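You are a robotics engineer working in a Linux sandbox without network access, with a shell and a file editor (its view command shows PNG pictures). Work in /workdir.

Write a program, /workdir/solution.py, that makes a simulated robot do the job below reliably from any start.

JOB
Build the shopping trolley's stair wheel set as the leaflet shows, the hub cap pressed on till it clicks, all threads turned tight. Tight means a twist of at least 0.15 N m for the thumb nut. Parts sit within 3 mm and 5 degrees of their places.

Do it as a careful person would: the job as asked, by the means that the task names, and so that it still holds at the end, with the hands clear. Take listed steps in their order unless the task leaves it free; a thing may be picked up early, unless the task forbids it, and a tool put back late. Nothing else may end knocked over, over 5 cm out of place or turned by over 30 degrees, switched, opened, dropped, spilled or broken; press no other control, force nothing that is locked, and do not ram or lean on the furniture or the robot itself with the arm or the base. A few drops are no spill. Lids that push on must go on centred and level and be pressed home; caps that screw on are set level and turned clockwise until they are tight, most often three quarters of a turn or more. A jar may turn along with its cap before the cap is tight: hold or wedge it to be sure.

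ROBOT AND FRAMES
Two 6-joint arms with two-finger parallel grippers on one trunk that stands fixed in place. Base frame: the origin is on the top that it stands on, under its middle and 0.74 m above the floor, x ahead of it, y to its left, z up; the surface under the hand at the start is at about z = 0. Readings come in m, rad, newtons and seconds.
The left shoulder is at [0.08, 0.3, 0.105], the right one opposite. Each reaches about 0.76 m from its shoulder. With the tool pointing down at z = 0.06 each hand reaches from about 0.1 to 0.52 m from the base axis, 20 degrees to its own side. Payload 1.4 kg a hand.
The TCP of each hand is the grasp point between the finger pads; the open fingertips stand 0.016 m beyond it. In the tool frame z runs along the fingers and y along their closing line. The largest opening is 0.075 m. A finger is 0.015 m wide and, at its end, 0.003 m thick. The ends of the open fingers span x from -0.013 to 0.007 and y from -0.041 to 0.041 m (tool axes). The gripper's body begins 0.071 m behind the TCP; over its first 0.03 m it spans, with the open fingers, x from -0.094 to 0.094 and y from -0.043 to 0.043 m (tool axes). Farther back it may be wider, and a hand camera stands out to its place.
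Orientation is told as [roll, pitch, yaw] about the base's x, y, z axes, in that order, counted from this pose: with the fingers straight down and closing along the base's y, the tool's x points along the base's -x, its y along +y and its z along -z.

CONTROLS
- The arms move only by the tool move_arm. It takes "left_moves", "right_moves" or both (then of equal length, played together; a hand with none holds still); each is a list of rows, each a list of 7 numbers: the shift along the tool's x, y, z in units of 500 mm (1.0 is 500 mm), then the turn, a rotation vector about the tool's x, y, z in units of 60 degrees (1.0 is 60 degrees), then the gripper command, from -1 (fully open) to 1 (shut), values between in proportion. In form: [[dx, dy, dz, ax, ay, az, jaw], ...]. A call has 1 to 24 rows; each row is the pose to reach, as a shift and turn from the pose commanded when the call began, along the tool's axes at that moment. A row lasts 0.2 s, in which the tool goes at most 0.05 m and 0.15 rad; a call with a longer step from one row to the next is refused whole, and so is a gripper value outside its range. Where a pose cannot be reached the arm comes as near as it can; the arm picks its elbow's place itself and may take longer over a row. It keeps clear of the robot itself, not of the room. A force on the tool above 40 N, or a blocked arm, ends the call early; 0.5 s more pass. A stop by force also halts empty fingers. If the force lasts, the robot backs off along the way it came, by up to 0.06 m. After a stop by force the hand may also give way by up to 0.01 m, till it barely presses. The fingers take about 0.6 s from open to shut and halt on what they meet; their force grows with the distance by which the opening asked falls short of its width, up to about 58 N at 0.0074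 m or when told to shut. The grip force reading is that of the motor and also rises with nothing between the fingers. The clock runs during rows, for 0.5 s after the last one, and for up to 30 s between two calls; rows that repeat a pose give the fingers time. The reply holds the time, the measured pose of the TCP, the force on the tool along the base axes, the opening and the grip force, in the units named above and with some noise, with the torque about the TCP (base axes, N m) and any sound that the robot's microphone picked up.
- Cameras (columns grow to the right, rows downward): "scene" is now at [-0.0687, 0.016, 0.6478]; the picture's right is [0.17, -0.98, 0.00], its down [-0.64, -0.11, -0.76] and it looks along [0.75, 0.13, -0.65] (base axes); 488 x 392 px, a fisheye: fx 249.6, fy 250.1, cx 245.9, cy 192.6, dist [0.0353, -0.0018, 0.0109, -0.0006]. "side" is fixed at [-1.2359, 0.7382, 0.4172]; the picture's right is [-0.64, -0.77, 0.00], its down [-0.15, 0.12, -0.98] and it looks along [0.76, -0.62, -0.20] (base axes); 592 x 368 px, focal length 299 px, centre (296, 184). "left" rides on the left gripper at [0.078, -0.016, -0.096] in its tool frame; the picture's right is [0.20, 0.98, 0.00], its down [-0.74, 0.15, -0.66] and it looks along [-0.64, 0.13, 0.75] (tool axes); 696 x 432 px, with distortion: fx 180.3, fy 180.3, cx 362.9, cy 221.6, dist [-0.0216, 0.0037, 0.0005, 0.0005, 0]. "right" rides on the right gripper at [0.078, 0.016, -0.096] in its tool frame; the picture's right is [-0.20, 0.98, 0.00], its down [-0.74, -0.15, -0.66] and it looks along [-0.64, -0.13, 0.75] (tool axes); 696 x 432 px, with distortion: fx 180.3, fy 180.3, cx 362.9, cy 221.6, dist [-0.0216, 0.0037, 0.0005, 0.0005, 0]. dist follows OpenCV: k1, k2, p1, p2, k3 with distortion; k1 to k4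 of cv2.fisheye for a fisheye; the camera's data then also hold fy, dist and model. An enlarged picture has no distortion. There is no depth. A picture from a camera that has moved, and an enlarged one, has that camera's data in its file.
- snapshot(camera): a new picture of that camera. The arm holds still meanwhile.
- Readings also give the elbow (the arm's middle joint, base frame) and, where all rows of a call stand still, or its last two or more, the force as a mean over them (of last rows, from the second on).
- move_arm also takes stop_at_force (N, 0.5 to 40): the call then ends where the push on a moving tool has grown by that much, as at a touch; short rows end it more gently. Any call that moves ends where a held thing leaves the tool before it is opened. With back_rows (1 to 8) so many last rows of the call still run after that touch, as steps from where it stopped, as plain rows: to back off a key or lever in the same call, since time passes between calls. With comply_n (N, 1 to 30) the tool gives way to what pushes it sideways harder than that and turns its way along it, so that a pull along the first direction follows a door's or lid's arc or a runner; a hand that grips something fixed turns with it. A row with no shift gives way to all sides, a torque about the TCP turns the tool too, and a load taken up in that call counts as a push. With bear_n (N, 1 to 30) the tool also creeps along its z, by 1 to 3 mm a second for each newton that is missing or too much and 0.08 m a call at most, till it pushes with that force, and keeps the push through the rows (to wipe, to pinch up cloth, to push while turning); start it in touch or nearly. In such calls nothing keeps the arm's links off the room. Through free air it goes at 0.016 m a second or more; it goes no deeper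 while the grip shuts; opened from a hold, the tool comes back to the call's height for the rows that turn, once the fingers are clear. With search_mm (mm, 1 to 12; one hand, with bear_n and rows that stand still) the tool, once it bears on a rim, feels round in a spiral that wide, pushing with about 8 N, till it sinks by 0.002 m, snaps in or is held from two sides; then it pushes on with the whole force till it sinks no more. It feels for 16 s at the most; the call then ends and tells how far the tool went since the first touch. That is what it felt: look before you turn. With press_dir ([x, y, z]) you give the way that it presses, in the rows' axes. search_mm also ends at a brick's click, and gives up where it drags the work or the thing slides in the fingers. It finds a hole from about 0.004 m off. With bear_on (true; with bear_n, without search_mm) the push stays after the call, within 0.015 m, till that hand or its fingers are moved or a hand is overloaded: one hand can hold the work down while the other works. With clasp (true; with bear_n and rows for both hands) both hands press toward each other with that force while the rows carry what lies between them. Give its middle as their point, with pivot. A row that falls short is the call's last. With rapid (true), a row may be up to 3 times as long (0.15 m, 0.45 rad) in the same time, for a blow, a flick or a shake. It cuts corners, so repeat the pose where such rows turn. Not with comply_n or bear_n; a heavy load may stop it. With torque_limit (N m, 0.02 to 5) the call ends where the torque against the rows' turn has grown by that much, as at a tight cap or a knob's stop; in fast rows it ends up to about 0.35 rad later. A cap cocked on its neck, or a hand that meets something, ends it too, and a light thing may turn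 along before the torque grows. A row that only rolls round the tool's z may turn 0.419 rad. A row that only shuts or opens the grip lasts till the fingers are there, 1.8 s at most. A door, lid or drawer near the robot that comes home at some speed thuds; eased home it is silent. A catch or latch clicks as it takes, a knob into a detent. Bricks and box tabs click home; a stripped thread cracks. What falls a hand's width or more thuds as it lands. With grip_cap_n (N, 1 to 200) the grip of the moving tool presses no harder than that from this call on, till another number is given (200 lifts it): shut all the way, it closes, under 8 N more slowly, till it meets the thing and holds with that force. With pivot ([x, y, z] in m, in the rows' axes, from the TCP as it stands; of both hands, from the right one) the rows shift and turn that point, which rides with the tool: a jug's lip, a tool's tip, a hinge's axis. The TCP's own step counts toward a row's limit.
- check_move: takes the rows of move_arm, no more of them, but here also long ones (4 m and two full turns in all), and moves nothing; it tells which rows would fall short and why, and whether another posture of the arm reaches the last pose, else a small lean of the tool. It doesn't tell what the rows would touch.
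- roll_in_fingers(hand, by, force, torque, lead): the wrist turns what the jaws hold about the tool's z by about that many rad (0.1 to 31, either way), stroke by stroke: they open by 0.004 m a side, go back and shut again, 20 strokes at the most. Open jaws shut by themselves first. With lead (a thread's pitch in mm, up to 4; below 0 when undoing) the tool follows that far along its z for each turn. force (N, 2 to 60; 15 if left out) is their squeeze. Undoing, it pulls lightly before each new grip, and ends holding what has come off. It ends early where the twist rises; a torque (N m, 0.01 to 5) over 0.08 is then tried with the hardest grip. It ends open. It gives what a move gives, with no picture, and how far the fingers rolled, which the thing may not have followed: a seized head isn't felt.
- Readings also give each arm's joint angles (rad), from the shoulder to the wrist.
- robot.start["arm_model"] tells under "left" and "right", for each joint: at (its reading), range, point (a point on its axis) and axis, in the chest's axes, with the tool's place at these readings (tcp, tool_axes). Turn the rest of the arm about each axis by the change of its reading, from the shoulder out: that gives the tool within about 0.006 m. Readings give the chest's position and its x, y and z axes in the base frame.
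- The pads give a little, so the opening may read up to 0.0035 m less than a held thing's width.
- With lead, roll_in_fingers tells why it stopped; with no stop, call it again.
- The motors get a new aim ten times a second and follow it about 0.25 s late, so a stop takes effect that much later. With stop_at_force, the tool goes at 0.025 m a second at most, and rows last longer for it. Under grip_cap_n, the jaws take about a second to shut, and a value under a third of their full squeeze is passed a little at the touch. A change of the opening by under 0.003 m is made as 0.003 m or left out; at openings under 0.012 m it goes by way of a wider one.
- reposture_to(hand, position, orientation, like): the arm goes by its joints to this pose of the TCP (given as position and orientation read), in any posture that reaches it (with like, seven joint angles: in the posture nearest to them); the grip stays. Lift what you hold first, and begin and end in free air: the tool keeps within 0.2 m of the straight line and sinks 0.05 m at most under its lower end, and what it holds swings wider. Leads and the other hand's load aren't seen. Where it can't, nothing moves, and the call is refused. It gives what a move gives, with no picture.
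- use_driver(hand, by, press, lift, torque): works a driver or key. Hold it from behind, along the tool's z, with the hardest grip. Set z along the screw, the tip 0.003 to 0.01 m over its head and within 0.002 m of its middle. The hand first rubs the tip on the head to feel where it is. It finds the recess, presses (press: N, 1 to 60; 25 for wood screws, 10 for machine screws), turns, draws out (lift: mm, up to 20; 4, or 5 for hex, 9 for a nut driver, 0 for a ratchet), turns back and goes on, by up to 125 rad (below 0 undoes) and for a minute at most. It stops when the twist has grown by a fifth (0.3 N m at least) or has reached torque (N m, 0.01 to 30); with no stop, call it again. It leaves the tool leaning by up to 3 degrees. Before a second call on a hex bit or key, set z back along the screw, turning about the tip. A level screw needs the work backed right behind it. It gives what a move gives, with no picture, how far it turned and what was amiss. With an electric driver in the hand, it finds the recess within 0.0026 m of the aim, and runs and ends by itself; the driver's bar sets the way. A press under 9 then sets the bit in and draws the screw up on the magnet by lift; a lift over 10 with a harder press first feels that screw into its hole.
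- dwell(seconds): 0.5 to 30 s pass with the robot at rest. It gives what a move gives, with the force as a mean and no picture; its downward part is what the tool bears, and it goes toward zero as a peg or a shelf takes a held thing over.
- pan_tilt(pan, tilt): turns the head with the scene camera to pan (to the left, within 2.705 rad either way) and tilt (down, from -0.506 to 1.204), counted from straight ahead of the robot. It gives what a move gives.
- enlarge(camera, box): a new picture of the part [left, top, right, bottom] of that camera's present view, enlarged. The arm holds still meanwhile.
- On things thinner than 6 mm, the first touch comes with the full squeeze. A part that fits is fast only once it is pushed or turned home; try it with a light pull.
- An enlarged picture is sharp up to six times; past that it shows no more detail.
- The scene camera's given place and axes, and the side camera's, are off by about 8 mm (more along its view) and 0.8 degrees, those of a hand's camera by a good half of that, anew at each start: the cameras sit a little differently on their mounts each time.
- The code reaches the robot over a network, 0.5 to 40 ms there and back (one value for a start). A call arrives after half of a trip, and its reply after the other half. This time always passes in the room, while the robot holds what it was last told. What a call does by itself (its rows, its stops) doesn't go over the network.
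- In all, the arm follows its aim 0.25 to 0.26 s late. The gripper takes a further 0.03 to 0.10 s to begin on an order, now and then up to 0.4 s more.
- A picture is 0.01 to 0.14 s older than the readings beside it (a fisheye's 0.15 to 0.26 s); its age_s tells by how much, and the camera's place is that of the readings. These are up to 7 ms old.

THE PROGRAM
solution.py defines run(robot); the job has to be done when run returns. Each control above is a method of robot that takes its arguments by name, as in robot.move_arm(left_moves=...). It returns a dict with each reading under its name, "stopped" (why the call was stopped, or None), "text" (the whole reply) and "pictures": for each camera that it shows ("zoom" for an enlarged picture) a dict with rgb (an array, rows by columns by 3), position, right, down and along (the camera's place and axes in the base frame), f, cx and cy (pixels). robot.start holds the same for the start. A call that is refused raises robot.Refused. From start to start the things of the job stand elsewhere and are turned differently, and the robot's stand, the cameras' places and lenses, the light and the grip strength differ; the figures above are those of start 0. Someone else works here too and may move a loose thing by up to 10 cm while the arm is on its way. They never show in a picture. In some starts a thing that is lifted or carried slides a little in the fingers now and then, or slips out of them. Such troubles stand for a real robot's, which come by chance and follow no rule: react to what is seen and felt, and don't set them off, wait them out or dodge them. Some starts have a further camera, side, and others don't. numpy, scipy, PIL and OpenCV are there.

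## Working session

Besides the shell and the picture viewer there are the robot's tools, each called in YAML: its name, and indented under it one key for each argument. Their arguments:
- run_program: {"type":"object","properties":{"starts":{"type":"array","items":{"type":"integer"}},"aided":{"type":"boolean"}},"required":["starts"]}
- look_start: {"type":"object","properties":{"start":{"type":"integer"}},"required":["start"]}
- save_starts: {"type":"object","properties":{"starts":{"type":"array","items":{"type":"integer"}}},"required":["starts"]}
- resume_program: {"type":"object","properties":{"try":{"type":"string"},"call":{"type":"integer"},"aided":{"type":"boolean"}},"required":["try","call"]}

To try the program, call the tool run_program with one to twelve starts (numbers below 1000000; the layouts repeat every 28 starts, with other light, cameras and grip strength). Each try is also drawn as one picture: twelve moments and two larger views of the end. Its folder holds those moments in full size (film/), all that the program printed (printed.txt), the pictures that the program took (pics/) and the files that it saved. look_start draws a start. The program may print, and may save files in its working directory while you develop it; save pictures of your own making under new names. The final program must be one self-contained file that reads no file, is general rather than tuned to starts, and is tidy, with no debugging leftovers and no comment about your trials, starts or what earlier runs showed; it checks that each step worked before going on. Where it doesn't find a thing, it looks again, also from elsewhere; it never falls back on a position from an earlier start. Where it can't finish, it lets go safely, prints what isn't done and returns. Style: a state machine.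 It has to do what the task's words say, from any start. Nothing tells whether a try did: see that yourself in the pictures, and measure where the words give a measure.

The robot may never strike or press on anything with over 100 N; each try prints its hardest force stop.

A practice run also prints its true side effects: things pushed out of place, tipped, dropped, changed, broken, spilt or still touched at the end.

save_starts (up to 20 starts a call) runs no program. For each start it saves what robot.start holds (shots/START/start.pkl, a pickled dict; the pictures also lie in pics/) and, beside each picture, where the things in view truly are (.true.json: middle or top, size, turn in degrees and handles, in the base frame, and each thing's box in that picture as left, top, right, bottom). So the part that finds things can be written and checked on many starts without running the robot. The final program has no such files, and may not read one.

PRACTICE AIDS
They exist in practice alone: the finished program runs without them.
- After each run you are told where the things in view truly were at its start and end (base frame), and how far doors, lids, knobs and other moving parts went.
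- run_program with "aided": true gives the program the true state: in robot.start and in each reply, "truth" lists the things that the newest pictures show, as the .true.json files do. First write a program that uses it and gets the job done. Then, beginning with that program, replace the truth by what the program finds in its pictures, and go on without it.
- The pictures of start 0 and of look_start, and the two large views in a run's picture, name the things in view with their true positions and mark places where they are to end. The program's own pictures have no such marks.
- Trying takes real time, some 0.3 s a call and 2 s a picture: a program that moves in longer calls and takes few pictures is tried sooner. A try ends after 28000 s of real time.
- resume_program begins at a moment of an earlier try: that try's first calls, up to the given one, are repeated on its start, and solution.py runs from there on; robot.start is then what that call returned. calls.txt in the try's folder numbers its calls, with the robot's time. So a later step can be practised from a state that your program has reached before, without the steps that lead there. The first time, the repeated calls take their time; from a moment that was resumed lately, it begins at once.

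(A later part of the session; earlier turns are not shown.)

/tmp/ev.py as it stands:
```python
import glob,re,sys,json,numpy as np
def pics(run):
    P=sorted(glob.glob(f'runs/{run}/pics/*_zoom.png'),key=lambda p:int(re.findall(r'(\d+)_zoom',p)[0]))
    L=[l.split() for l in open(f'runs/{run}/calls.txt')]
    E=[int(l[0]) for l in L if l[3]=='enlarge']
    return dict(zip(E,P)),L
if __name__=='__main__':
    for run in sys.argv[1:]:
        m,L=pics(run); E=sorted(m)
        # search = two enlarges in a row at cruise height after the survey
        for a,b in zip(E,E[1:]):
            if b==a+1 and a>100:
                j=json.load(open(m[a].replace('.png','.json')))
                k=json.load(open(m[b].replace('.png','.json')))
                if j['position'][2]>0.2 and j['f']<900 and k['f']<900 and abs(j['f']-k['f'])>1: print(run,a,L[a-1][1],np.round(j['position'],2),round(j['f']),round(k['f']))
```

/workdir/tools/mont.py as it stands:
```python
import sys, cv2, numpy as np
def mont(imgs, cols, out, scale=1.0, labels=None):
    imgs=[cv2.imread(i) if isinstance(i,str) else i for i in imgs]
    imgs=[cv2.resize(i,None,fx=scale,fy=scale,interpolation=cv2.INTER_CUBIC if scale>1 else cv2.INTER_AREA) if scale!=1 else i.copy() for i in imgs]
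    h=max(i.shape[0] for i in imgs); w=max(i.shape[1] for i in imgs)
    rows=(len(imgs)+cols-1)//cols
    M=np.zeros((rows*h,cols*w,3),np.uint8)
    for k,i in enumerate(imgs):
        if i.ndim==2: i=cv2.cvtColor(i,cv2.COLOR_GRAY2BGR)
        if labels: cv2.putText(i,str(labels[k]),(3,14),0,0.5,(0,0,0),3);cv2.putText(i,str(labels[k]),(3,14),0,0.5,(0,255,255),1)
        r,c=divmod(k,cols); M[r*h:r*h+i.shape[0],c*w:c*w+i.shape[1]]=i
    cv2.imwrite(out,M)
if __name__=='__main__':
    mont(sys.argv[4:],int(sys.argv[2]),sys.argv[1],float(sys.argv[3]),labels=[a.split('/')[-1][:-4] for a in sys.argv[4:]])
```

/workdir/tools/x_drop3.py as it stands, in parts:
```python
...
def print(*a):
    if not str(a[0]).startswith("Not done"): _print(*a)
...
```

run_program:
  starts: [1035,1036,1037,1038,1039,1040,1041,1042,1043,1044,1045,1046]

```text
start 1035: the program ran to its end; ended at 1281 s after 1130 calls; force stops 0; side effects: none; picture: runs/046_start1035/film.png
truly, at the start (base frame, m): axle plate middle [0.24, 0.31, 0.032], turned -68.0 degrees; spacer tube middle [0.18, 0.006, 0.033], turned 173.0 degrees; brass bush middle [0.198, 0.155, 0.033], turned 173.0 degrees; trolley wheel middle [0.199, 0.473, 0.02], turned -160.0 degrees; brass bush middle [0.192, 0.107, 0.033], turned 173.0 degrees; trolley wheel middle [0.241, 0.615, 0.02], turned 155.0 degrees; brass bush middle [0.186, 0.06, 0.033], turned 173.0 degrees; trolley wheel middle [0.381, 0.594, 0.02], turned -150.0 degrees; outer plate middle [0.331, 0.127, 0.01], turned -67.0 degrees; thumb nut middle [0.303, 0.5, 0.009], turned -152.0 degrees; thumb nut middle [0.412, 0.383, 0.009], turned -164.0 degrees; thumb nut middle [0.44, 0.318, 0.009], turned -176.0 degrees; hub cap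 middle [0.294, -0.008, 0.008], turned -155.0 degrees; centre post middle [0.42, -0.305, 0.04], turned 180.0 degrees; flan mould middle [0.35, -0.26, 0.025], turned 180.0 degrees; carrying knob middle [0.43, -0.22, 0.011], turned -180.0 degrees
truly, at the end (base frame, m): axle plate middle [0.264, 0.293, 0.032], turned 160.0 degrees; spacer tube middle [0.269, 0.308, 0.028], turned 128.0 degrees; trolley wheel middle [0.249, 0.252, 0.028], turned 34.0 degrees; trolley wheel middle [0.328, 0.318, 0.028], turned 11.0 degrees; trolley wheel middle [0.23, 0.355, 0.027], turned -17.0 degrees; outer plate middle [0.264, 0.293, 0.058], turned 160.0 degrees; thumb nut middle [0.249, 0.251, 0.064], turned 156.0 degrees; thumb nut middle [0.328, 0.319, 0.064], turned -175.0 degrees; thumb nut middle [0.23, 0.354, 0.064], turned 151.0 degrees; hub cap middle [0.269, 0.307, 0.065], turned -99.0 degrees; leaflet middle [0.595, 0.273, 0.133], turned -88.0 degrees; centre post middle [0.42, -0.305, 0.04], turned 180.0 degrees; flan mould middle [0.35, -0.26, 0.025], turned 180.0 degrees; flan mould middle [0.26, -0.26, 0.025], turned 180.0 degrees; flan mould middle [0.35, -0.17, 0.025], turned 180.0 degrees; carrying knob middle [0.43, -0.22, 0.011], turned -180.0 degrees
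In 'grasp': stopped in row 7 (left hand): the held thing left the tool; the commanded pose is now the measured one.
In 'grasp': stopped in row 7 (left hand): the held thing left the tool; the commanded pose is now the measured one.
A thumb nut is tight: it holds 0.30 N m.
A thumb nut is tight: it holds 0.34 N m.
A thumb nut is tight: it holds 0.27 N m.

start 1036: the program ran to its end; ended at 1257 s after 1105 calls; force stops 0; side effects: none; picture: runs/046_start1036/film.png
truly, at the start (base frame, m): axle plate middle [0.265, 0.342, 0.032], turned -99.0 degrees; spacer tube middle [0.121, 0.052, 0.033], turned 166.0 degrees; brass bush middle [0.157, 0.197, 0.033], turned 166.0 degrees; trolley wheel middle [0.134, 0.43, 0.02], turned 164.0 degrees; brass bush middle [0.145, 0.151, 0.033], turned 166.0 degrees; trolley wheel middle [0.229, 0.543, 0.02], turned 179.0 degrees; brass bush middle [0.134, 0.104, 0.033], turned 166.0 degrees; trolley wheel middle [0.454, 0.572, 0.02], turned -164.0 degrees; outer plate middle [0.349, 0.152, 0.01], turned -88.0 degrees; thumb nut middle [0.409, 0.379, 0.009], turned -166.0 degrees; thumb nut middle [0.368, 0.426, 0.009], turned -178.0 degrees; thumb nut middle [0.328, 0.475, 0.009], turned 157.0 degrees; hub cap middle [0.335, 0.037, 0.008], turned -156.0 degrees; centre post middle [0.42, -0.305, 0.04], turned 180.0 degrees; flan mould middle [0.35, -0.26, 0.025], turned 180.0 degrees; carrying knob middle [0.43, -0.22, 0.011], turned -180.0 degrees
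truly, at the end (base frame, m): axle plate middle [0.255, 0.319, 0.032], turned 162.0 degrees; spacer tube middle [0.259, 0.334, 0.028], turned 144.0 degrees; trolley wheel middle [0.318, 0.346, 0.027], turned 4.0 degrees; trolley wheel middle [0.219, 0.378, 0.027], turned 21.0 degrees; trolley wheel middle [0.242, 0.276, 0.028], turned 60.0 degrees; outer plate middle [0.255, 0.319, 0.058], turned 162.0 degrees; thumb nut middle [0.242, 0.276, 0.064], turned 178.0 degrees; thumb nut middle [0.22, 0.378, 0.064], turned 141.0 degrees; thumb nut middle [0.318, 0.346, 0.064], turned 136.0 degrees; hub cap middle [0.26, 0.334, 0.065], turned -104.0 degrees; leaflet middle [0.589, 0.188, 0.133], turned -83.0 degrees; flan mould middle [0.35, -0.26, 0.025], turned 180.0 degrees; centre post middle [0.42, -0.305, 0.04], turned 180.0 degrees; flan mould middle [0.35, -0.17, 0.025], turned 180.0 degrees; flan mould middle [0.26, -0.26, 0.025], turned 180.0 degrees; carrying knob middle [0.43, -0.22, 0.011], turned -180.0 degrees
A thumb nut is tight: it holds 0.31 N m.
A thumb nut is tight: it holds 0.30 N m.
A thumb nut is tight: it holds 0.32 N m.

start 1037: the program ran to its end; ended at 1274 s after 1131 calls; force stops 0; side effects: none; picture: runs/046_start1037/film.png
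truly, at the start (base frame, m): axle plate middle [0.242, 0.314, 0.032], turned -98.0 degrees; spacer tube middle [0.13, -0.002, 0.033], turned 162.0 degrees; brass bush middle [0.175, 0.141, 0.033], turned 162.0 degrees; trolley wheel middle [0.164, 0.472, 0.02], turned 146.0 degrees; brass bush middle [0.161, 0.095, 0.033], turned 162.0 degrees; trolley wheel middle [0.277, 0.491, 0.02], turned -177.0 degrees; brass bush middle [0.146, 0.049, 0.033], turned 162.0 degrees; trolley wheel middle [0.291, 0.599, 0.02], turned 167.0 degrees; outer plate middle [0.316, 0.123, 0.01], turned -82.0 degrees; thumb nut middle [0.359, 0.464, 0.009], turned 173.0 degrees; thumb nut middle [0.351, 0.328, 0.009], turned -150.0 degrees; thumb nut middle [0.332, 0.419, 0.009], turned -167.0 degrees; hub cap middle [0.475, 0.034, 0.008], turned -172.0 degrees; centre post middle [0.42, -0.305, 0.04], turned 180.0 degrees; flan mould middle [0.35, -0.26, 0.025], turned 180.0 degrees; carrying knob middle [0.43, -0.22, 0.011], turned -180.0 degrees
truly, at the end (base frame, m): axle plate middle [0.253, 0.269, 0.032], turned 153.0 degrees; spacer tube middle [0.259, 0.283, 0.028], turned 129.0 degrees; brass bush middle [0.32, 0.286, 0.028], turned 115.0 degrees; trolley wheel middle [0.32, 0.286, 0.027], turned -3.0 degrees; brass bush middle [0.226, 0.333, 0.028], turned 111.0 degrees; trolley wheel middle [0.227, 0.333, 0.027], turned 31.0 degrees; brass bush middle [0.233, 0.229, 0.028], turned 130.0 degrees; trolley wheel middle [0.233, 0.229, 0.027], turned 3.0 degrees; outer plate middle [0.253, 0.269, 0.058], turned 154.0 degrees; thumb nut middle [0.233, 0.229, 0.064], turned 140.0 degrees; thumb nut middle [0.32, 0.286, 0.064], turned -174.0 degrees; thumb nut middle [0.227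, 0.333, 0.064], turned 144.0 degrees; hub cap middle [0.26, 0.283, 0.065], turned -144.0 degrees; leaflet middle [0.578, 0.299, 0.133], turned -97.0 degrees; centre post middle [0.42, -0.305, 0.04], turned 180.0 degrees; flan mould middle [0.35, -0.26, 0.025], turned 180.0 degrees
A thumb nut is tight: it holds 0.30 N m.
A thumb nut is tight: it holds 0.30 N m.
A thumb nut is tight: it holds 0.27 N m.

start 1038: the program ran to its end; ended at 1240 s after 1101 calls; force stops 0; side effects: none; picture: runs/046_start1038/film.png
truly, at the start (base frame, m): axle plate middle [0.308, 0.09, 0.032], turned -76.0 degrees; spacer tube middle [0.258, -0.225, 0.033], turned -148.0 degrees; brass bush middle [0.177, -0.098, 0.033], turned -148.0 degrees; trolley wheel middle [0.174, 0.236, 0.02], turned -155.0 degrees; brass bush middle [0.203, -0.139, 0.033], turned -148.0 degrees; trolley wheel middle [0.183, 0.403, 0.02], turned -159.0 degrees; brass bush middle [0.229, -0.179, 0.033], turned -148.0 degrees; trolley wheel middle [0.312, 0.375, 0.02], turned 165.0 degrees; outer plate middle [0.371, -0.086, 0.01], turned -87.0 degrees; thumb nut middle [0.319, 0.269, 0.009], turned 148.0 degrees; thumb nut middle [0.304, 0.219, 0.009], turned 165.0 degrees; thumb nut middle [0.376, 0.27, 0.009], turned 176.0 degrees; hub cap middle [0.346, -0.218, 0.008], turned -168.0 degrees; flan mould middle [0.35, -0.37, 0.025], turned 180.0 degrees; carrying knob middle [0.43, -0.42, 0.011], turned -180.0 degrees; flan mould middle [0.26, -0.37, 0.025], turned 180.0 degrees
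truly, at the end (base frame, m): axle plate middle [0.297, 0.061, 0.032], turned 142.0 degrees; spacer tube middle [0.307, 0.074, 0.028], turned 95.0 degrees; trolley wheel middle [0.269, 0.026, 0.027], turned 18.0 degrees; trolley wheel middle [0.366, 0.065, 0.027], turned -42.0 degrees; trolley wheel middle [0.283, 0.129, 0.029], turned -49.0 degrees; outer plate middle [0.297, 0.062, 0.058], turned 141.0 degrees; thumb nut middle [0.365, 0.065, 0.064], turned 81.0 degrees; thumb nut middle [0.269, 0.026, 0.064], turned 111.0 degrees; thumb nut middle [0.284, 0.129, 0.064], turned 85.0 degrees; hub cap middle [0.307, 0.073, 0.065], turned -149.0 degrees; leaflet middle [0.592, 0.076, 0.133], turned -79.0 degrees; flan mould middle [0.35, -0.37, 0.025], turned 180.0 degrees; flan mould middle [0.26, -0.37, 0.025], turned 180.0 degrees; flan mould middle [0.35, -0.46, 0.025], turned 180.0 degrees; carrying knob middle [0.43, -0.42, 0.011], turned -180.0 degrees
A thumb nut is tight: it holds 0.27 N m.
A thumb nut is tight: it holds 0.30 N m.
A thumb nut is tight: it holds 0.29 N m.

start 1039: the program ran to its end; ended at 1241 s after 1070 calls; force stops 0; side effects: none; picture: runs/046_start1039/film.png
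truly, at the start (base frame, m): axle plate middle [0.329, 0.292, 0.032], turned -99.0 degrees; spacer tube middle [0.094, 0.023, 0.033], turned 145.0 degrees; brass bush middle [0.18, 0.146, 0.033], turned 145.0 degrees; trolley wheel middle [0.155, 0.465, 0.02], turned 158.0 degrees; brass bush middle [0.153, 0.107, 0.033], turned 145.0 degrees; trolley wheel middle [0.181, 0.614, 0.02], turned -175.0 degrees; brass bush middle [0.125, 0.068, 0.033], turned 145.0 degrees; trolley wheel middle [0.281, 0.448, 0.02], turned -175.0 degrees; outer plate middle [0.321, 0.112, 0.01], turned -112.0 degrees; thumb nut middle [0.366, 0.484, 0.009], turned 171.0 degrees; thumb nut middle [0.364, 0.398, 0.009], turned -175.0 degrees; thumb nut middle [0.421, 0.401, 0.009], turned -151.0 degrees; hub cap middle [0.446, 0.087, 0.008], turned -150.0 degrees; centre post middle [0.42, -0.305, 0.04], turned 180.0 degrees; flan mould middle [0.35, -0.26, 0.025], turned 180.0 degrees; carrying knob middle [0.43, -0.22, 0.011], turned -180.0 degrees
truly, at the end (base frame, m): axle plate middle [0.309, 0.276, 0.032], turned 164.0 degrees; spacer tube middle [0.313, 0.29, 0.028], turned 78.0 degrees; trolley wheel middle [0.371, 0.305, 0.028], turned 10.0 degrees; trolley wheel middle [0.297, 0.233, 0.028], turned 14.0 degrees; trolley wheel middle [0.272, 0.334, 0.027], turned 38.0 degrees; outer plate middle [0.309, 0.276, 0.058], turned 164.0 degrees; thumb nut middle [0.272, 0.333, 0.064], turned 127.0 degrees; thumb nut middle [0.372, 0.305, 0.064], turned -178.0 degrees; thumb nut middle [0.297, 0.233, 0.064], turned -164.0 degrees; hub cap middle [0.313, 0.291, 0.065], turned -123.0 degrees; leaflet middle [0.589, 0.362, 0.133], turned -99.0 degrees; centre post middle [0.42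, -0.305, 0.04], turned 180.0 degrees; flan mould middle [0.35, -0.26, 0.025], turned 180.0 degrees; flan mould middle [0.35, -0.17, 0.025], turned 180.0 degrees; flan mould middle [0.26, -0.26, 0.025], turned 180.0 degrees; carrying knob middle [0.43, -0.22, 0.011], turned -180.0 degrees
A thumb nut is tight: it holds 0.29 N m.
A thumb nut is tight: it holds 0.34 N m.
A thumb nut is tight: it holds 0.30 N m.

start 1040: the program ran to its end; ended at 1216 s after 1030 calls; force stops 0; side effects: none; picture: runs/046_start1040/film.png
truly, at the start (base frame, m): axle plate middle [0.241, 0.31, 0.032], turned -79.0 degrees; spacer tube middle [0.111, 0.008, 0.033], turned 163.0 degrees; brass bush middle [0.155, 0.152, 0.033], turned 163.0 degrees; trolley wheel middle [0.255, 0.454, 0.02], turned 154.0 degrees; brass bush middle [0.141, 0.106, 0.033], turned 163.0 degrees; trolley wheel middle [0.176, 0.582, 0.02], turned -150.0 degrees; brass bush middle [0.127, 0.06, 0.033], turned 163.0 degrees; trolley wheel middle [0.462, 0.565, 0.02], turned 160.0 degrees; outer plate middle [0.362, 0.141, 0.01], turned -100.0 degrees; thumb nut middle [0.378, 0.489, 0.009], turned -149.0 degrees; thumb nut middle [0.34, 0.441, 0.009], turned 169.0 degrees; thumb nut middle [0.414, 0.335, 0.009], turned 175.0 degrees; hub cap middle [0.383, -0.024, 0.008], turned -162.0 degrees; centre post middle [0.42, -0.305, 0.04], turned 180.0 degrees; flan mould middle [0.35, -0.26, 0.025], turned 180.0 degrees; carrying knob middle [0.43, -0.22, 0.011], turned -180.0 degrees
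truly, at the end (base frame, m): axle plate middle [0.272, 0.3, 0.032], turned 153.0 degrees; spacer tube middle [0.278, 0.313, 0.028], turned 129.0 degrees; brass bush middle [0.251, 0.26, 0.028], turned 105.0 degrees; trolley wheel middle [0.251, 0.26, 0.028], turned -2.0 degrees; brass bush middle [0.339, 0.317, 0.028], turned 122.0 degrees; trolley wheel middle [0.338, 0.317, 0.027], turned 40.0 degrees; brass bush middle [0.246, 0.364, 0.028], turned 105.0 degrees; trolley wheel middle [0.246, 0.365, 0.027], turned 7.0 degrees; outer plate middle [0.271, 0.3, 0.058], turned 152.0 degrees; thumb nut middle [0.246, 0.364, 0.064], turned 142.0 degrees; thumb nut middle [0.251, 0.26, 0.064], turned 121.0 degrees; thumb nut middle [0.339, 0.316, 0.064], turned 169.0 degrees; hub cap middle [0.278, 0.313, 0.065], turned -147.0 degrees; leaflet middle [0.571, 0.267, 0.133], turned -86.0 degrees; centre post middle [0.42, -0.305, 0.04], turned 180.0 degrees; flan mould middle [0.35, -0.26, 0.025], turned 180.0 degrees
A thumb nut is tight: it holds 0.34 N m.
A thumb nut is tight: it holds 0.31 N m.
A thumb nut is tight: it holds 0.38 N m.

start 1041: the program ran to its end; ended at 1282 s after 1134 calls; force stops 0; side effects: none; picture: runs/046_start1041/film.png
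truly, at the start (base frame, m): axle plate middle [0.26, 0.314, 0.032], turned -86.0 degrees; spacer tube middle [0.262, 0.021, 0.033], turned 178.0 degrees; brass bush middle [0.266, 0.171, 0.033], turned 178.0 degrees; trolley wheel middle [0.261, 0.44, 0.02], turned -176.0 degrees; brass bush middle [0.265, 0.123, 0.033], turned 178.0 degrees; trolley wheel middle [0.149, 0.601, 0.02], turned 151.0 degrees; brass bush middle [0.264, 0.075, 0.033], turned 178.0 degrees; trolley wheel middle [0.36, 0.556, 0.02], turned 149.0 degrees; outer plate middle [0.377, 0.103, 0.01], turned -82.0 degrees; thumb nut middle [0.399, 0.343, 0.009], turned -164.0 degrees; thumb nut middle [0.41, 0.278, 0.009], turned 145.0 degrees; thumb nut middle [0.38, 0.438, 0.009], turned 158.0 degrees; hub cap middle [0.306, -0.055, 0.008], turned -170.0 degrees; centre post middle [0.42, -0.305, 0.04], turned 180.0 degrees; flan mould middle [0.35, -0.26, 0.025], turned 180.0 degrees; carrying knob middle [0.43, -0.22, 0.011], turned -180.0 degrees
truly, at the end (base frame, m): axle plate middle [0.248, 0.305, 0.032], turned 158.0 degrees; spacer tube middle [0.254, 0.319, 0.028], turned 120.0 degrees; trolley wheel middle [0.232, 0.263, 0.027], turned 38.0 degrees; trolley wheel middle [0.313, 0.327, 0.027], turned 0.0 degrees; trolley wheel middle [0.218, 0.367, 0.027], turned -23.0 degrees; outer plate middle [0.248, 0.304, 0.058], turned 158.0 degrees; thumb nut middle [0.231, 0.263, 0.064], turned 177.0 degrees; thumb nut middle [0.217, 0.366, 0.064], turned 117.0 degrees; thumb nut middle [0.313, 0.327, 0.064], turned 139.0 degrees; hub cap middle [0.254, 0.318, 0.065], turned -128.0 degrees; leaflet middle [0.583, 0.322, 0.133], turned -84.0 degrees; peg board middle [0.263, 0.092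, 0.012], turned -91.0 degrees; flan mould middle [0.35, -0.26, 0.025], turned 180.0 degrees; centre post middle [0.42, -0.305, 0.04], turned 180.0 degrees; flan mould middle [0.35, -0.17, 0.025], turned 180.0 degrees; flan mould middle [0.26, -0.26, 0.025], turned 180.0 degrees
In 'bring': stopped in row 4 (left hand): the held thing left the tool; the commanded pose is now the measured one.
A thumb nut is tight: it holds 0.30 N m.
A thumb nut is tight: it holds 0.29 N m.
A thumb nut is tight: it holds 0.31 N m.

start 1042: the program ran to its end; ended at 1216 s after 1042 calls; force stops 0; side effects: none; picture: runs/046_start1042/film.png
truly, at the start (base frame, m): axle plate middle [0.343, 0.195, 0.032], turned -97.0 degrees; spacer tube middle [0.103, 0.005, 0.033], turned 169.0 degrees; brass bush middle [0.131, 0.153, 0.033], turned 169.0 degrees; trolley wheel middle [0.168, 0.383, 0.02], turned -179.0 degrees; brass bush middle [0.122, 0.106, 0.033], turned 169.0 degrees; trolley wheel middle [0.125, 0.496, 0.02], turned 160.0 degrees; brass bush middle [0.113, 0.059, 0.033], turned 169.0 degrees; trolley wheel middle [0.316, 0.521, 0.02], turned -152.0 degrees; outer plate middle [0.262, 0.007, 0.01], turned -103.0 degrees; thumb nut middle [0.316, 0.388, 0.009], turned -159.0 degrees; thumb nut middle [0.26, 0.348, 0.009], turned -151.0 degrees; thumb nut middle [0.409, 0.316, 0.009], turned 164.0 degrees; hub cap middle [0.436, 0.018, 0.008], turned 170.0 degrees; flan mould middle [0.35, -0.27, 0.025], turned 180.0 degrees; carrying knob middle [0.43, -0.32, 0.011], turned -180.0 degrees; flan mould middle [0.35, -0.36, 0.025], turned 180.0 degrees
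truly, at the end (base frame, m): axle plate middle [0.322, 0.177, 0.032], turned 145.0 degrees; spacer tube middle [0.33, 0.19, 0.028], turned 108.0 degrees; trolley wheel middle [0.391, 0.186, 0.028], turned -2.0 degrees; trolley wheel middle [0.305, 0.245, 0.027], turned -62.0 degrees; trolley wheel middle [0.297, 0.141, 0.028], turned 31.0 degrees; outer plate middle [0.322, 0.177, 0.058], turned 146.0 degrees; thumb nut middle [0.305, 0.244, 0.064], turned 135.0 degrees; thumb nut middle [0.39, 0.185, 0.064], turned 168.0 degrees; thumb nut middle [0.296, 0.141, 0.064], turned 132.0 degrees; hub cap middle [0.33, 0.19, 0.065], turned 98.0 degrees; leaflet middle [0.589, 0.332, 0.133], turned -98.0 degrees; flan mould middle [0.35, -0.27, 0.025], turned 180.0 degrees; flan mould middle [0.35, -0.36, 0.025], turned 180.0 degrees; flan mould middle [0.26, -0.27, 0.025], turned 180.0 degrees; flan mould middle [0.26, -0.36, 0.025], turned 180.0 degrees; carrying knob middle [0.43, -0.32, 0.011], turned -180.0 degrees
A thumb nut is tight: it holds 0.26 N m.
A thumb nut is tight: it holds 0.29 N m.
A thumb nut is tight: it holds 0.30 N m.

start 1043: the program ran to its end; ended at 1274 s after 1137 calls; force stops 0; side effects: none; picture: runs/046_start1043/film.png
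truly, at the start (base frame, m): axle plate middle [0.268, 0.325, 0.032], turned -85.0 degrees; spacer tube middle [0.192, 0.022, 0.033], turned 157.0 degrees; brass bush middle [0.252, 0.159, 0.033], turned 157.0 degrees; trolley wheel middle [0.206, 0.478, 0.02], turned -171.0 degrees; brass bush middle [0.233, 0.115, 0.033], turned 157.0 degrees; trolley wheel middle [0.178, 0.614, 0.02], turned 173.0 degrees; brass bush middle [0.214, 0.071, 0.033], turned 157.0 degrees; trolley wheel middle [0.427, 0.551, 0.02], turned 170.0 degrees; outer plate middle [0.373, 0.102, 0.01], turned -87.0 degrees; thumb nut middle [0.317, 0.473, 0.009], turned -168.0 degrees; thumb nut middle [0.385, 0.386, 0.009], turned 156.0 degrees; thumb nut middle [0.334, 0.525, 0.009], turned 171.0 degrees; hub cap middle [0.479, 0.052, 0.008], turned -159.0 degrees; centre post middle [0.42, -0.305, 0.04], turned 180.0 degrees; flan mould middle [0.35, -0.26, 0.025], turned 180.0 degrees; carrying knob middle [0.43, -0.22, 0.011], turned -180.0 degrees
truly, at the end (base frame, m): axle plate middle [0.258, 0.335, 0.032], turned 13.0 degrees; spacer tube middle [0.261, 0.32, 0.028], turned -33.0 degrees; trolley wheel middle [0.247, 0.378, 0.027], turned -114.0 degrees; trolley wheel middle [0.217, 0.278, 0.027], turned -133.0 degrees; trolley wheel middle [0.319, 0.302, 0.027], turned 137.0 degrees; outer plate middle [0.257, 0.334, 0.058], turned 13.0 degrees; thumb nut middle [0.247, 0.378, 0.064], turned 10.0 degrees; thumb nut middle [0.217, 0.279, 0.064], turned 2.0 degrees; thumb nut middle [0.319, 0.302, 0.064], turned -39.0 degrees; hub cap middle [0.261, 0.319, 0.065], turned -123.0 degrees; leaflet middle [0.598, 0.386, 0.133], turned -93.0 degrees; flan mould middle [0.35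, -0.26, 0.025], turned 180.0 degrees; centre post middle [0.42, -0.305, 0.04], turned 180.0 degrees; flan mould middle [0.26, -0.26, 0.025], turned 180.0 degrees; peg board middle [0.221, 0.089, 0.012], turned -114.0 degrees; flan mould middle [0.35, -0.17, 0.025], turned 180.0 degrees
A thumb nut is tight: it holds 0.28 N m.
A thumb nut is tight: it holds 0.35 N m.
A thumb nut is tight: it holds 0.35 N m.

start 1044: the program ran to its end; ended at 1218 s after 1077 calls; force stops 0; side effects: none; picture: runs/046_start1044/film.png
truly, at the start (base frame, m): axle plate middle [0.229, 0.309, 0.032], turned -111.0 degrees; spacer tube middle [0.197, 0.039, 0.033], turned -164.0 degrees; brass bush middle [0.156, 0.183, 0.033], turned -164.0 degrees; trolley wheel middle [0.263, 0.488, 0.02], turned -178.0 degrees; brass bush middle [0.169, 0.137, 0.033], turned -164.0 degrees; trolley wheel middle [0.219, 0.598, 0.02], turned -160.0 degrees; brass bush middle [0.182, 0.091, 0.033], turned -164.0 degrees; trolley wheel middle [0.406, 0.576, 0.02], turned 179.0 degrees; outer plate middle [0.338, 0.126, 0.01], turned -89.0 degrees; thumb nut middle [0.376, 0.455, 0.009], turned -168.0 degrees; thumb nut middle [0.377, 0.301, 0.009], turned -174.0 degrees; thumb nut middle [0.43, 0.434, 0.009], turned 168.0 degrees; hub cap middle [0.294, 0.009, 0.008], turned 143.0 degrees; centre post middle [0.42, -0.305, 0.04], turned 180.0 degrees; flan mould middle [0.35, -0.26, 0.025], turned 180.0 degrees; carrying knob middle [0.43, -0.22, 0.011], turned -180.0 degrees
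truly, at the end (base frame, m): axle plate middle [0.253, 0.304, 0.032], turned 162.0 degrees; spacer tube middle [0.258, 0.319, 0.028], turned 168.0 degrees; brass bush middle [0.317, 0.331, 0.028], turned 161.0 degrees; trolley wheel middle [0.317, 0.331, 0.027], turned 65.0 degrees; brass bush middle [0.217, 0.364, 0.028], turned 161.0 degrees; trolley wheel middle [0.218, 0.364, 0.027], turned 50.0 degrees; brass bush middle [0.239, 0.262, 0.028], turned 158.0 degrees; trolley wheel middle [0.238, 0.262, 0.027], turned -22.0 degrees; outer plate middle [0.253, 0.304, 0.058], turned 162.0 degrees; thumb nut middle [0.218, 0.363, 0.064], turned 166.0 degrees; thumb nut middle [0.317, 0.331, 0.064], turned -135.0 degrees; thumb nut middle [0.239, 0.261, 0.064], turned 157.0 degrees; hub cap middle [0.258, 0.319, 0.065], turned -161.0 degrees; leaflet middle [0.587, 0.374, 0.133], turned -95.0 degrees; centre post middle [0.42, -0.305, 0.04], turned 180.0 degrees; flan mould middle [0.35, -0.26, 0.025], turned 180.0 degrees
A thumb nut is tight: it holds 0.26 N m.
A thumb nut is tight: it holds 0.40 N m.
A thumb nut is tight: it holds 0.30 N m.

start 1045: the program ran to its end; ended at 1225 s after 1073 calls; force stops 0; side effects: none; picture: runs/046_start1045/film.png
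truly, at the start (base frame, m): axle plate middle [0.254, 0.312, 0.032], turned -77.0 degrees; spacer tube middle [0.258, 0.037, 0.033], turned -174.0 degrees; brass bush middle [0.242, 0.186, 0.033], turned -174.0 degrees; trolley wheel middle [0.259, 0.455, 0.02], turned 177.0 degrees; brass bush middle [0.247, 0.138, 0.033], turned -174.0 degrees; trolley wheel middle [0.249, 0.567, 0.02], turned 167.0 degrees; brass bush middle [0.252, 0.091, 0.033], turned -174.0 degrees; trolley wheel middle [0.414, 0.548, 0.02], turned 176.0 degrees; outer plate middle [0.386, 0.142, 0.01], turned -96.0 degrees; thumb nut middle [0.372, 0.461, 0.009], turned -167.0 degrees; thumb nut middle [0.43, 0.294, 0.009], turned -179.0 degrees; thumb nut middle [0.386, 0.337, 0.009], turned 166.0 degrees; hub cap middle [0.422, 0.013, 0.008], turned -165.0 degrees; centre post middle [0.42, -0.305, 0.04], turned 180.0 degrees; flan mould middle [0.35, -0.26, 0.025], turned 180.0 degrees; carrying knob middle [0.43, -0.22, 0.011], turned -180.0 degrees
truly, at the end (base frame, m): axle plate middle [0.279, 0.293, 0.032], turned 156.0 degrees; spacer tube middle [0.285, 0.307, 0.028], turned 123.0 degrees; trolley wheel middle [0.261, 0.253, 0.027], turned 20.0 degrees; brass bush middle [0.345, 0.313, 0.028], turned 127.0 degrees; trolley wheel middle [0.345, 0.313, 0.027], turned 12.0 degrees; brass bush middle [0.249, 0.356, 0.028], turned 101.0 degrees; trolley wheel middle [0.25, 0.356, 0.027], turned 2.0 degrees; outer plate middle [0.279, 0.294, 0.058], turned 155.0 degrees; thumb nut middle [0.345, 0.313, 0.064], turned 167.0 degrees; thumb nut middle [0.25, 0.356, 0.064], turned 150.0 degrees; thumb nut middle [0.26, 0.253, 0.064], turned 146.0 degrees; hub cap middle [0.285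, 0.307, 0.065], turned -161.0 degrees; leaflet middle [0.604, 0.384, 0.133], turned -97.0 degrees; centre post middle [0.42, -0.305, 0.04], turned 180.0 degrees; flan mould middle [0.35, -0.26, 0.025], turned 180.0 degrees; peg board middle [0.25, 0.109, 0.012], turned -84.0 degrees
A thumb nut is tight: it holds 0.27 N m.
A thumb nut is tight: it holds 0.33 N m.
A thumb nut is tight: it holds 0.32 N m.

start 1046: the program ran to its end; ended at 1256 s after 1095 calls; force stops 0; side effects: none; picture: runs/046_start1046/film.png
truly, at the start (base frame, m): axle plate middle [0.245, 0.335, 0.032], turned -82.0 degrees; spacer tube middle [0.135, 0.028, 0.033], turned -168.0 degrees; brass bush middle [0.105, 0.175, 0.033], turned -168.0 degrees; trolley wheel middle [0.164, 0.486, 0.02], turned 173.0 degrees; brass bush middle [0.115, 0.128, 0.033], turned -168.0 degrees; trolley wheel middle [0.187, 0.619, 0.02], turned 162.0 degrees; brass bush middle [0.124, 0.081, 0.033], turned -168.0 degrees; trolley wheel middle [0.363, 0.597, 0.02], turned 177.0 degrees; outer plate middle [0.261, 0.163, 0.01], turned -73.0 degrees; thumb nut middle [0.321, 0.513, 0.009], turned 175.0 degrees; thumb nut middle [0.367, 0.379, 0.009], turned 162.0 degrees; thumb nut middle [0.347, 0.327, 0.009], turned -152.0 degrees; hub cap middle [0.287, -0.029, 0.008], turned 168.0 degrees; centre post middle [0.42, -0.305, 0.04], turned 180.0 degrees; flan mould middle [0.35, -0.26, 0.025], turned 180.0 degrees; carrying knob middle [0.43, -0.22, 0.011], turned -180.0 degrees
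truly, at the end (base frame, m): axle plate middle [0.244, 0.345, 0.032], turned 164.0 degrees; spacer tube middle [0.248, 0.36, 0.028], turned 164.0 degrees; trolley wheel middle [0.232, 0.303, 0.028], turned 8.0 degrees; trolley wheel middle [0.306, 0.375, 0.028], turned 6.0 degrees; trolley wheel middle [0.207, 0.404, 0.027], turned -26.0 degrees; outer plate middle [0.243, 0.345, 0.058], turned 164.0 degrees; thumb nut middle [0.206, 0.403, 0.064], turned 113.0 degrees; thumb nut middle [0.306, 0.374, 0.064], turned 161.0 degrees; thumb nut middle [0.232, 0.302, 0.064], turned 151.0 degrees; hub cap middle [0.247, 0.36, 0.065], turned -119.0 degrees; leaflet middle [0.588, 0.28, 0.133], turned -99.0 degrees; centre post middle [0.42, -0.305, 0.04], turned 180.0 degrees; flan mould middle [0.35, -0.26, 0.025], turned 180.0 degrees; flan mould middle [0.26, -0.26, 0.025], turned 180.0 degrees; flan mould middle [0.35, -0.17, 0.025], turned 180.0 degrees; carrying knob middle [0.43, -0.22, 0.011], turned -180.0 degrees
In 'approach': the wheel is no longer where it was.
A thumb nut is tight: it holds 0.27 N m.
A thumb nut is tight: it holds 0.31 N m.
A thumb nut is tight: it holds 0.30 N m.
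```

```bash
cd /workdir; cat > /tmp/m3.py <<'E'
import sys; sys.path.insert(0,'/tmp')
from ev import pics
print(' '.join((lambda m:m[max(m)])(pics(f'046_start{s}')[0]) for s in range(1035,1047)))
E
python3 tools/mont.py /tmp/a.png 4 0.55 $(python3 /tmp/m3.py)
cat > /tmp/m4.py <<'E'
import sys,json; sys.path.insert(0,'/tmp')
from ev import pics
import numpy as np
from PIL import Image
# the last close-up before the outer plate is fetched: the one with the three wheels on and no red in the fingers
out=[]
for s in range(1035,1047):
    m,L=pics(f'046_start{s}'); ks=sorted(m); 
    def red(k):
        a=np.asarray(Image.open(m[k]).convert('RGB').resize((87,54))).astype(float)+5
        return ((a[...,0]/a[...,1]>1.9)&(a[...,2]/a[...,1]>0.75)).mean()
    first=next(k for k in ks if k>330 and red(k)>0.12)
    prev=[k for k in ks if k<first]
    i=len(prev)-1
    while red(prev[i])>0.06: i-=1
    out.append(m[prev[i]])
print(' '.join(out))
E
python3 tools/mont.py /tmp/b.png 4 0.55 $(python3 /tmp/m4.py)
```

```text
(no output)
```

View /tmp/a.png

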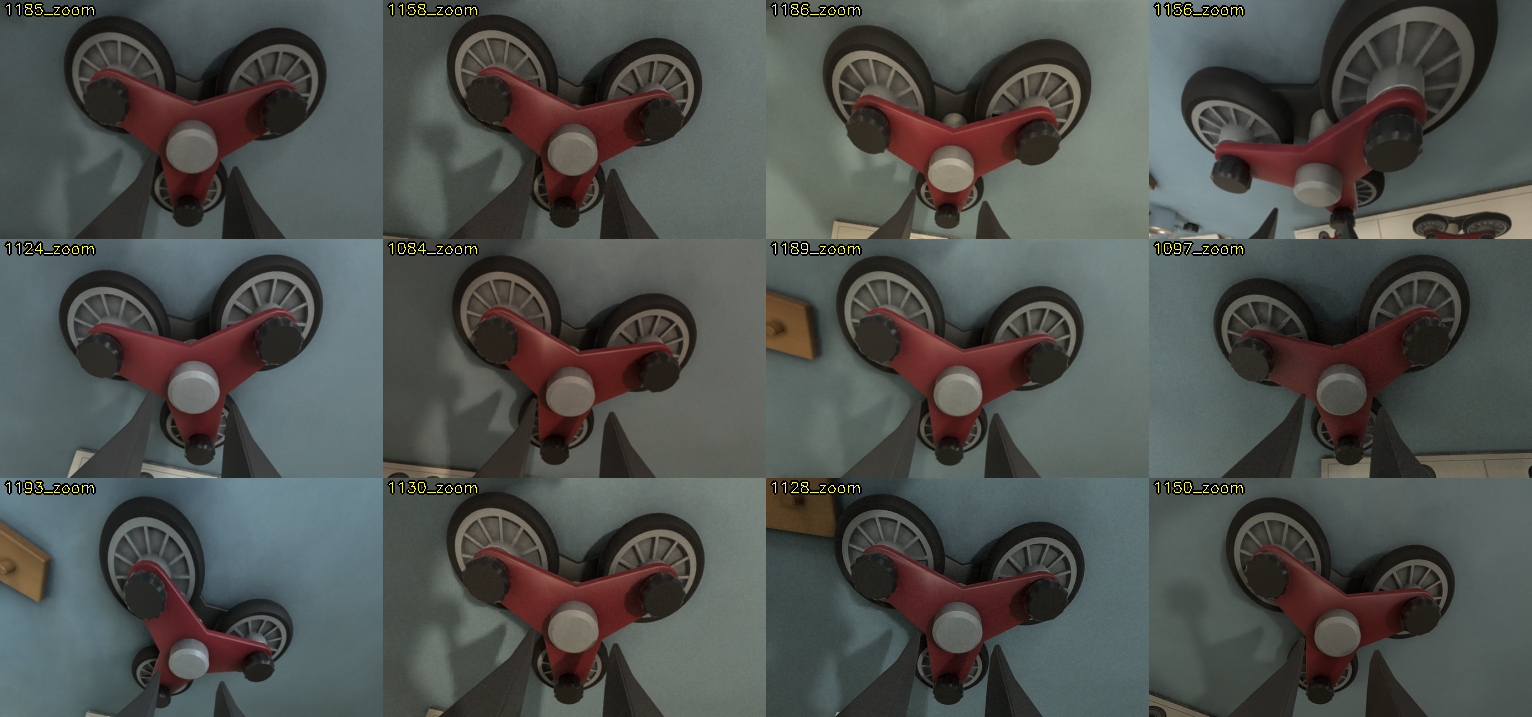

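View /tmp/b.png

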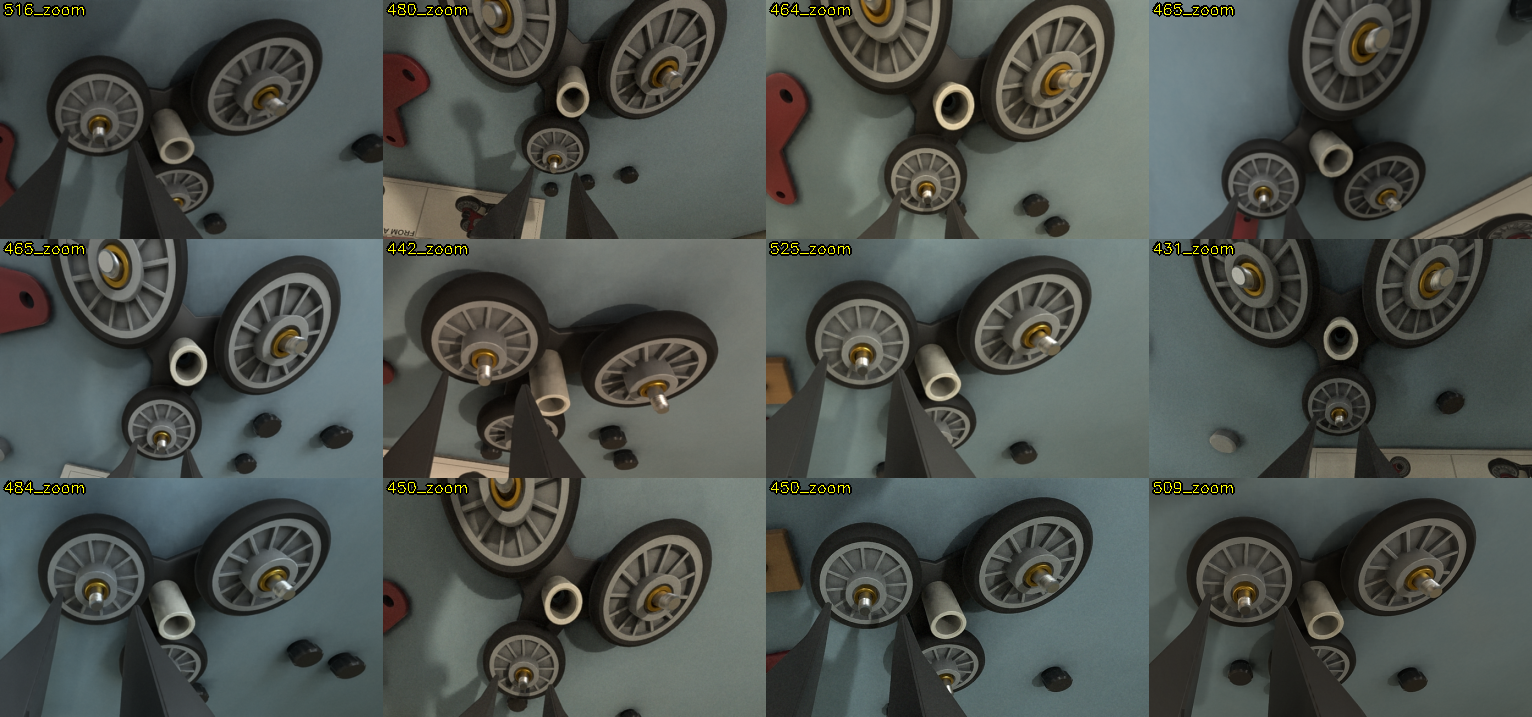

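```bash
cd /workdir; cat > /tmp/m5.py <<'E'
import sys,json; sys.path.insert(0,'/tmp')
from ev import pics
import numpy as np
from PIL import Image
out=[]
for s,last in ((1041,525),(1043,484),(1045,450),(1046,509)):
    m,L=pics(f'046_start{s}'); P=[m[k] for k in sorted(m)]
    i=[int(p.split('/')[-1].split('_')[0]) for p in P].index(last)
    def red(p):
        a=np.asarray(Image.open(p).convert('RGB').resize((87,54))).astype(float)+5
        return ((a[...,0]/a[...,1]>1.9)&(a[...,2]/a[...,1]>0.75)).mean()
    def brass(p):
        a=np.asarray(Image.open(p).convert('RGB')).astype(float)+5
        k=((a[...,0]/a[...,2]>2.2)&(a[...,1]/a[...,2]>1.7)).astype(np.uint8)
        import cv2
        n,_,st,_=cv2.connectedComponentsWithStats(cv2.dilate(k,np.ones((9,9),np.uint8)))
        return sum((st[1:,4]>300)&(st[1:,4]<9000))
    c=[p for p in P[i-32:i] if brass(p)>=3]
    out+=[c[0],c[-1]] if c else []
    print(s,len(c),file=sys.stderr)
print(' '.join(out))
E
python3 tools/mont.py /tmp/a.png 4 0.55 $(python3 /tmp/m5.py)
python3 /tmp/ev.py 046_start1035 046_start1041
```

```text
046_start1035 294 317.8 [0.24 0.29 0.22] 608 412
046_start1035 353 371.1 [0.19 0.5  0.22] 379 667
046_start1035 382 395.8 [0.19 0.5  0.22] 368 653
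046_start1035 405 413.5 [0.16 0.31 0.22] 614 492
046_start1035 449 458.4 [0.16 0.26 0.22] 611 466
046_start1041 118 159.2 [0.09 0.13 0.23] 394 526
046_start1041 121 161.9 [0.17 0.16 0.23] 390 529
046_start1041 124 164.3 [0.22 0.23 0.23] 389 526
046_start1041 127 166.8 [0.24 0.32 0.23] 392 529
046_start1041 130 169.5 [0.21 0.4  0.23] 392 526
046_start1041 133 172.2 [0.14 0.46 0.23] 388 531
046_start1041 155 195.0 [0.17 0.29 0.22] 898 488
046_start1041 205 236.8 [0.2  0.21 0.23] 392 524
046_start1041 352 369.8 [0.23 0.3  0.22] 555 390
046_start1041 393 407.6 [0.17 0.3  0.22] 565 388
046_start1041 456 461.9 [0.15 0.26 0.22] 565 452
046_start1041 465 467.6 [0.15 0.26 0.2 ] 450 562
046_start1041 501 502.9 [0.18 0.35 0.2 ] 390 3131041 19
1043 2
1045 15
1046 17
```

View /tmp/a.png

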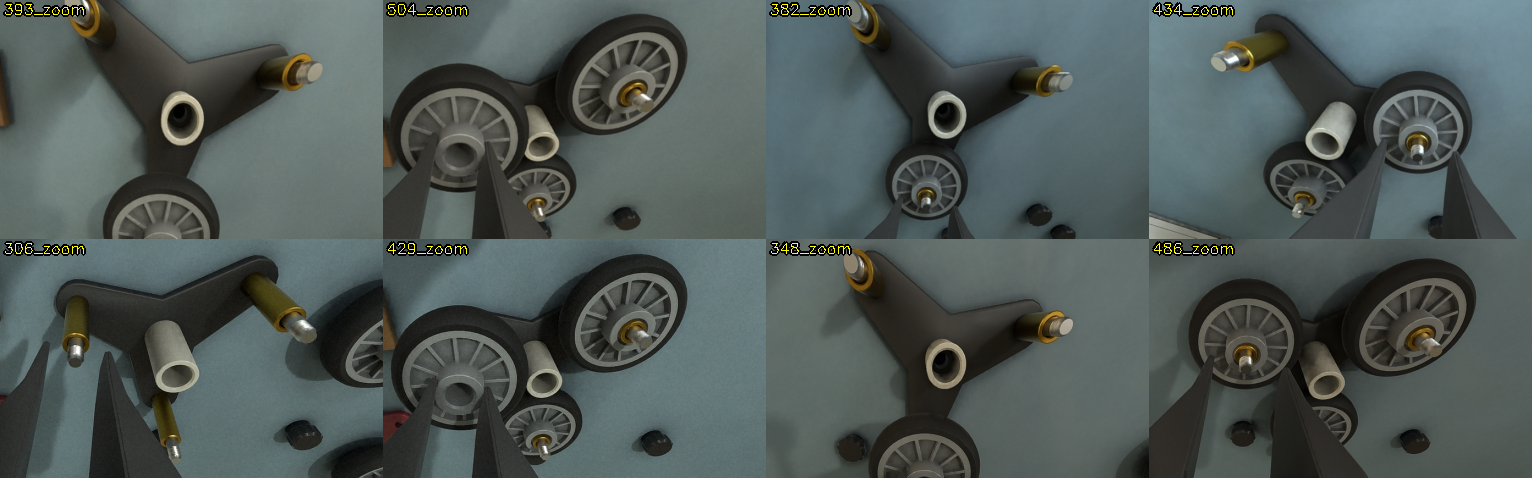

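```bash
cd /workdir; cat > /tmp/m6.py <<'E'
import sys; sys.path.insert(0,'/tmp')
from ev import pics
def near(s,cs):
    m,L=pics(f'046_start{s}'); return [m[min(m,key=lambda k:abs(k-c))] for c in cs]
print(' '.join(near(1046,(290,300,345,360))+near(1035,(343,353,374,382))+near(1041,(88,99,136,146))))
E
python3 tools/mont.py /tmp/a.png 4 0.55 $(python3 /tmp/m6.py); cmp solution.py tools/solution_046.py && cmp solution.py runs/046_start1046/solution.py && echo "final = tested"; grep -n -i "start [0-9]\|trial\|run 0\|debug" solution.py
```

```text
final = tested
566:    trials = [refine(pictures, [edges] * len(pictures), pivot, start, spread) for start in starts]
567:    trials.append(refine(pictures, [edges] * len(pictures), pivot, starts[0], spread,
569:    step = max(trials, key=lambda trial: trial[2])[0]
1428:TRIALS = [(0, 0), (0, 0), (-1.3, 0), (1.3, 0), (0, 1.2), (0, -1.2), (-2.6, 0), (2.6, 0)]
1675:        self.aside = carry(frame(spin=(0, 0, self.yaw)), (*TRIALS[self.tries], 0))
1715:        if self.tries >= len(TRIALS):
```

View /tmp/a.png

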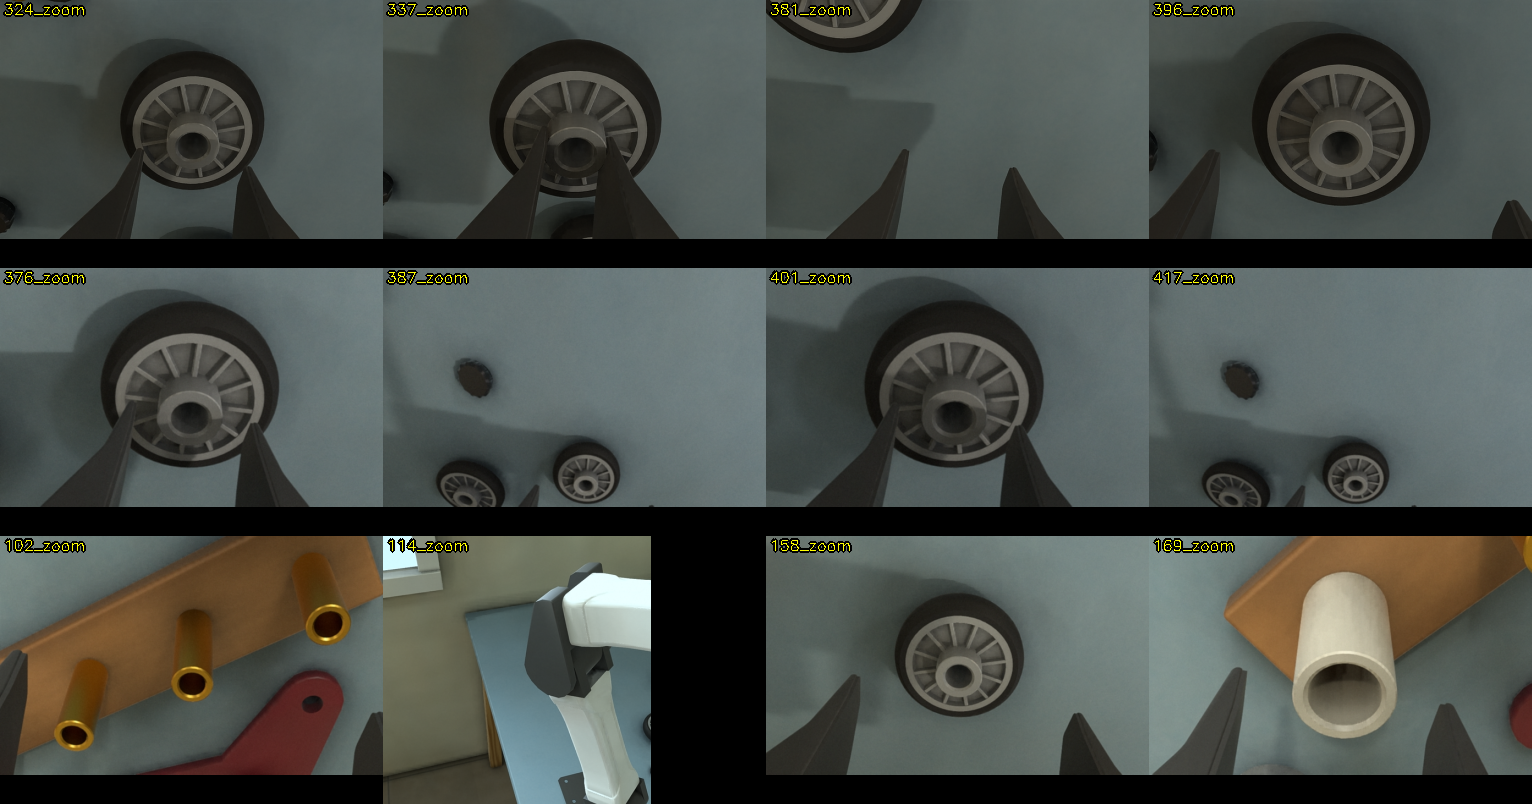

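```bash
cd /workdir; cat > /tmp/m7.py <<'E'
import sys; sys.path.insert(0,'/tmp')
from ev import pics
m,L=pics('046_start1046'); a=[m[k] for k in sorted(m) if 255<k<290][-5:-1]
m,L=pics('046_start1041'); b=[m[k] for k in sorted(m) if 200<=k<=225][:4]
print(' '.join(a+b))
E
python3 tools/mont.py /tmp/a.png 4 0.55 $(python3 /tmp/m7.py)
```

```text
(no output)
```

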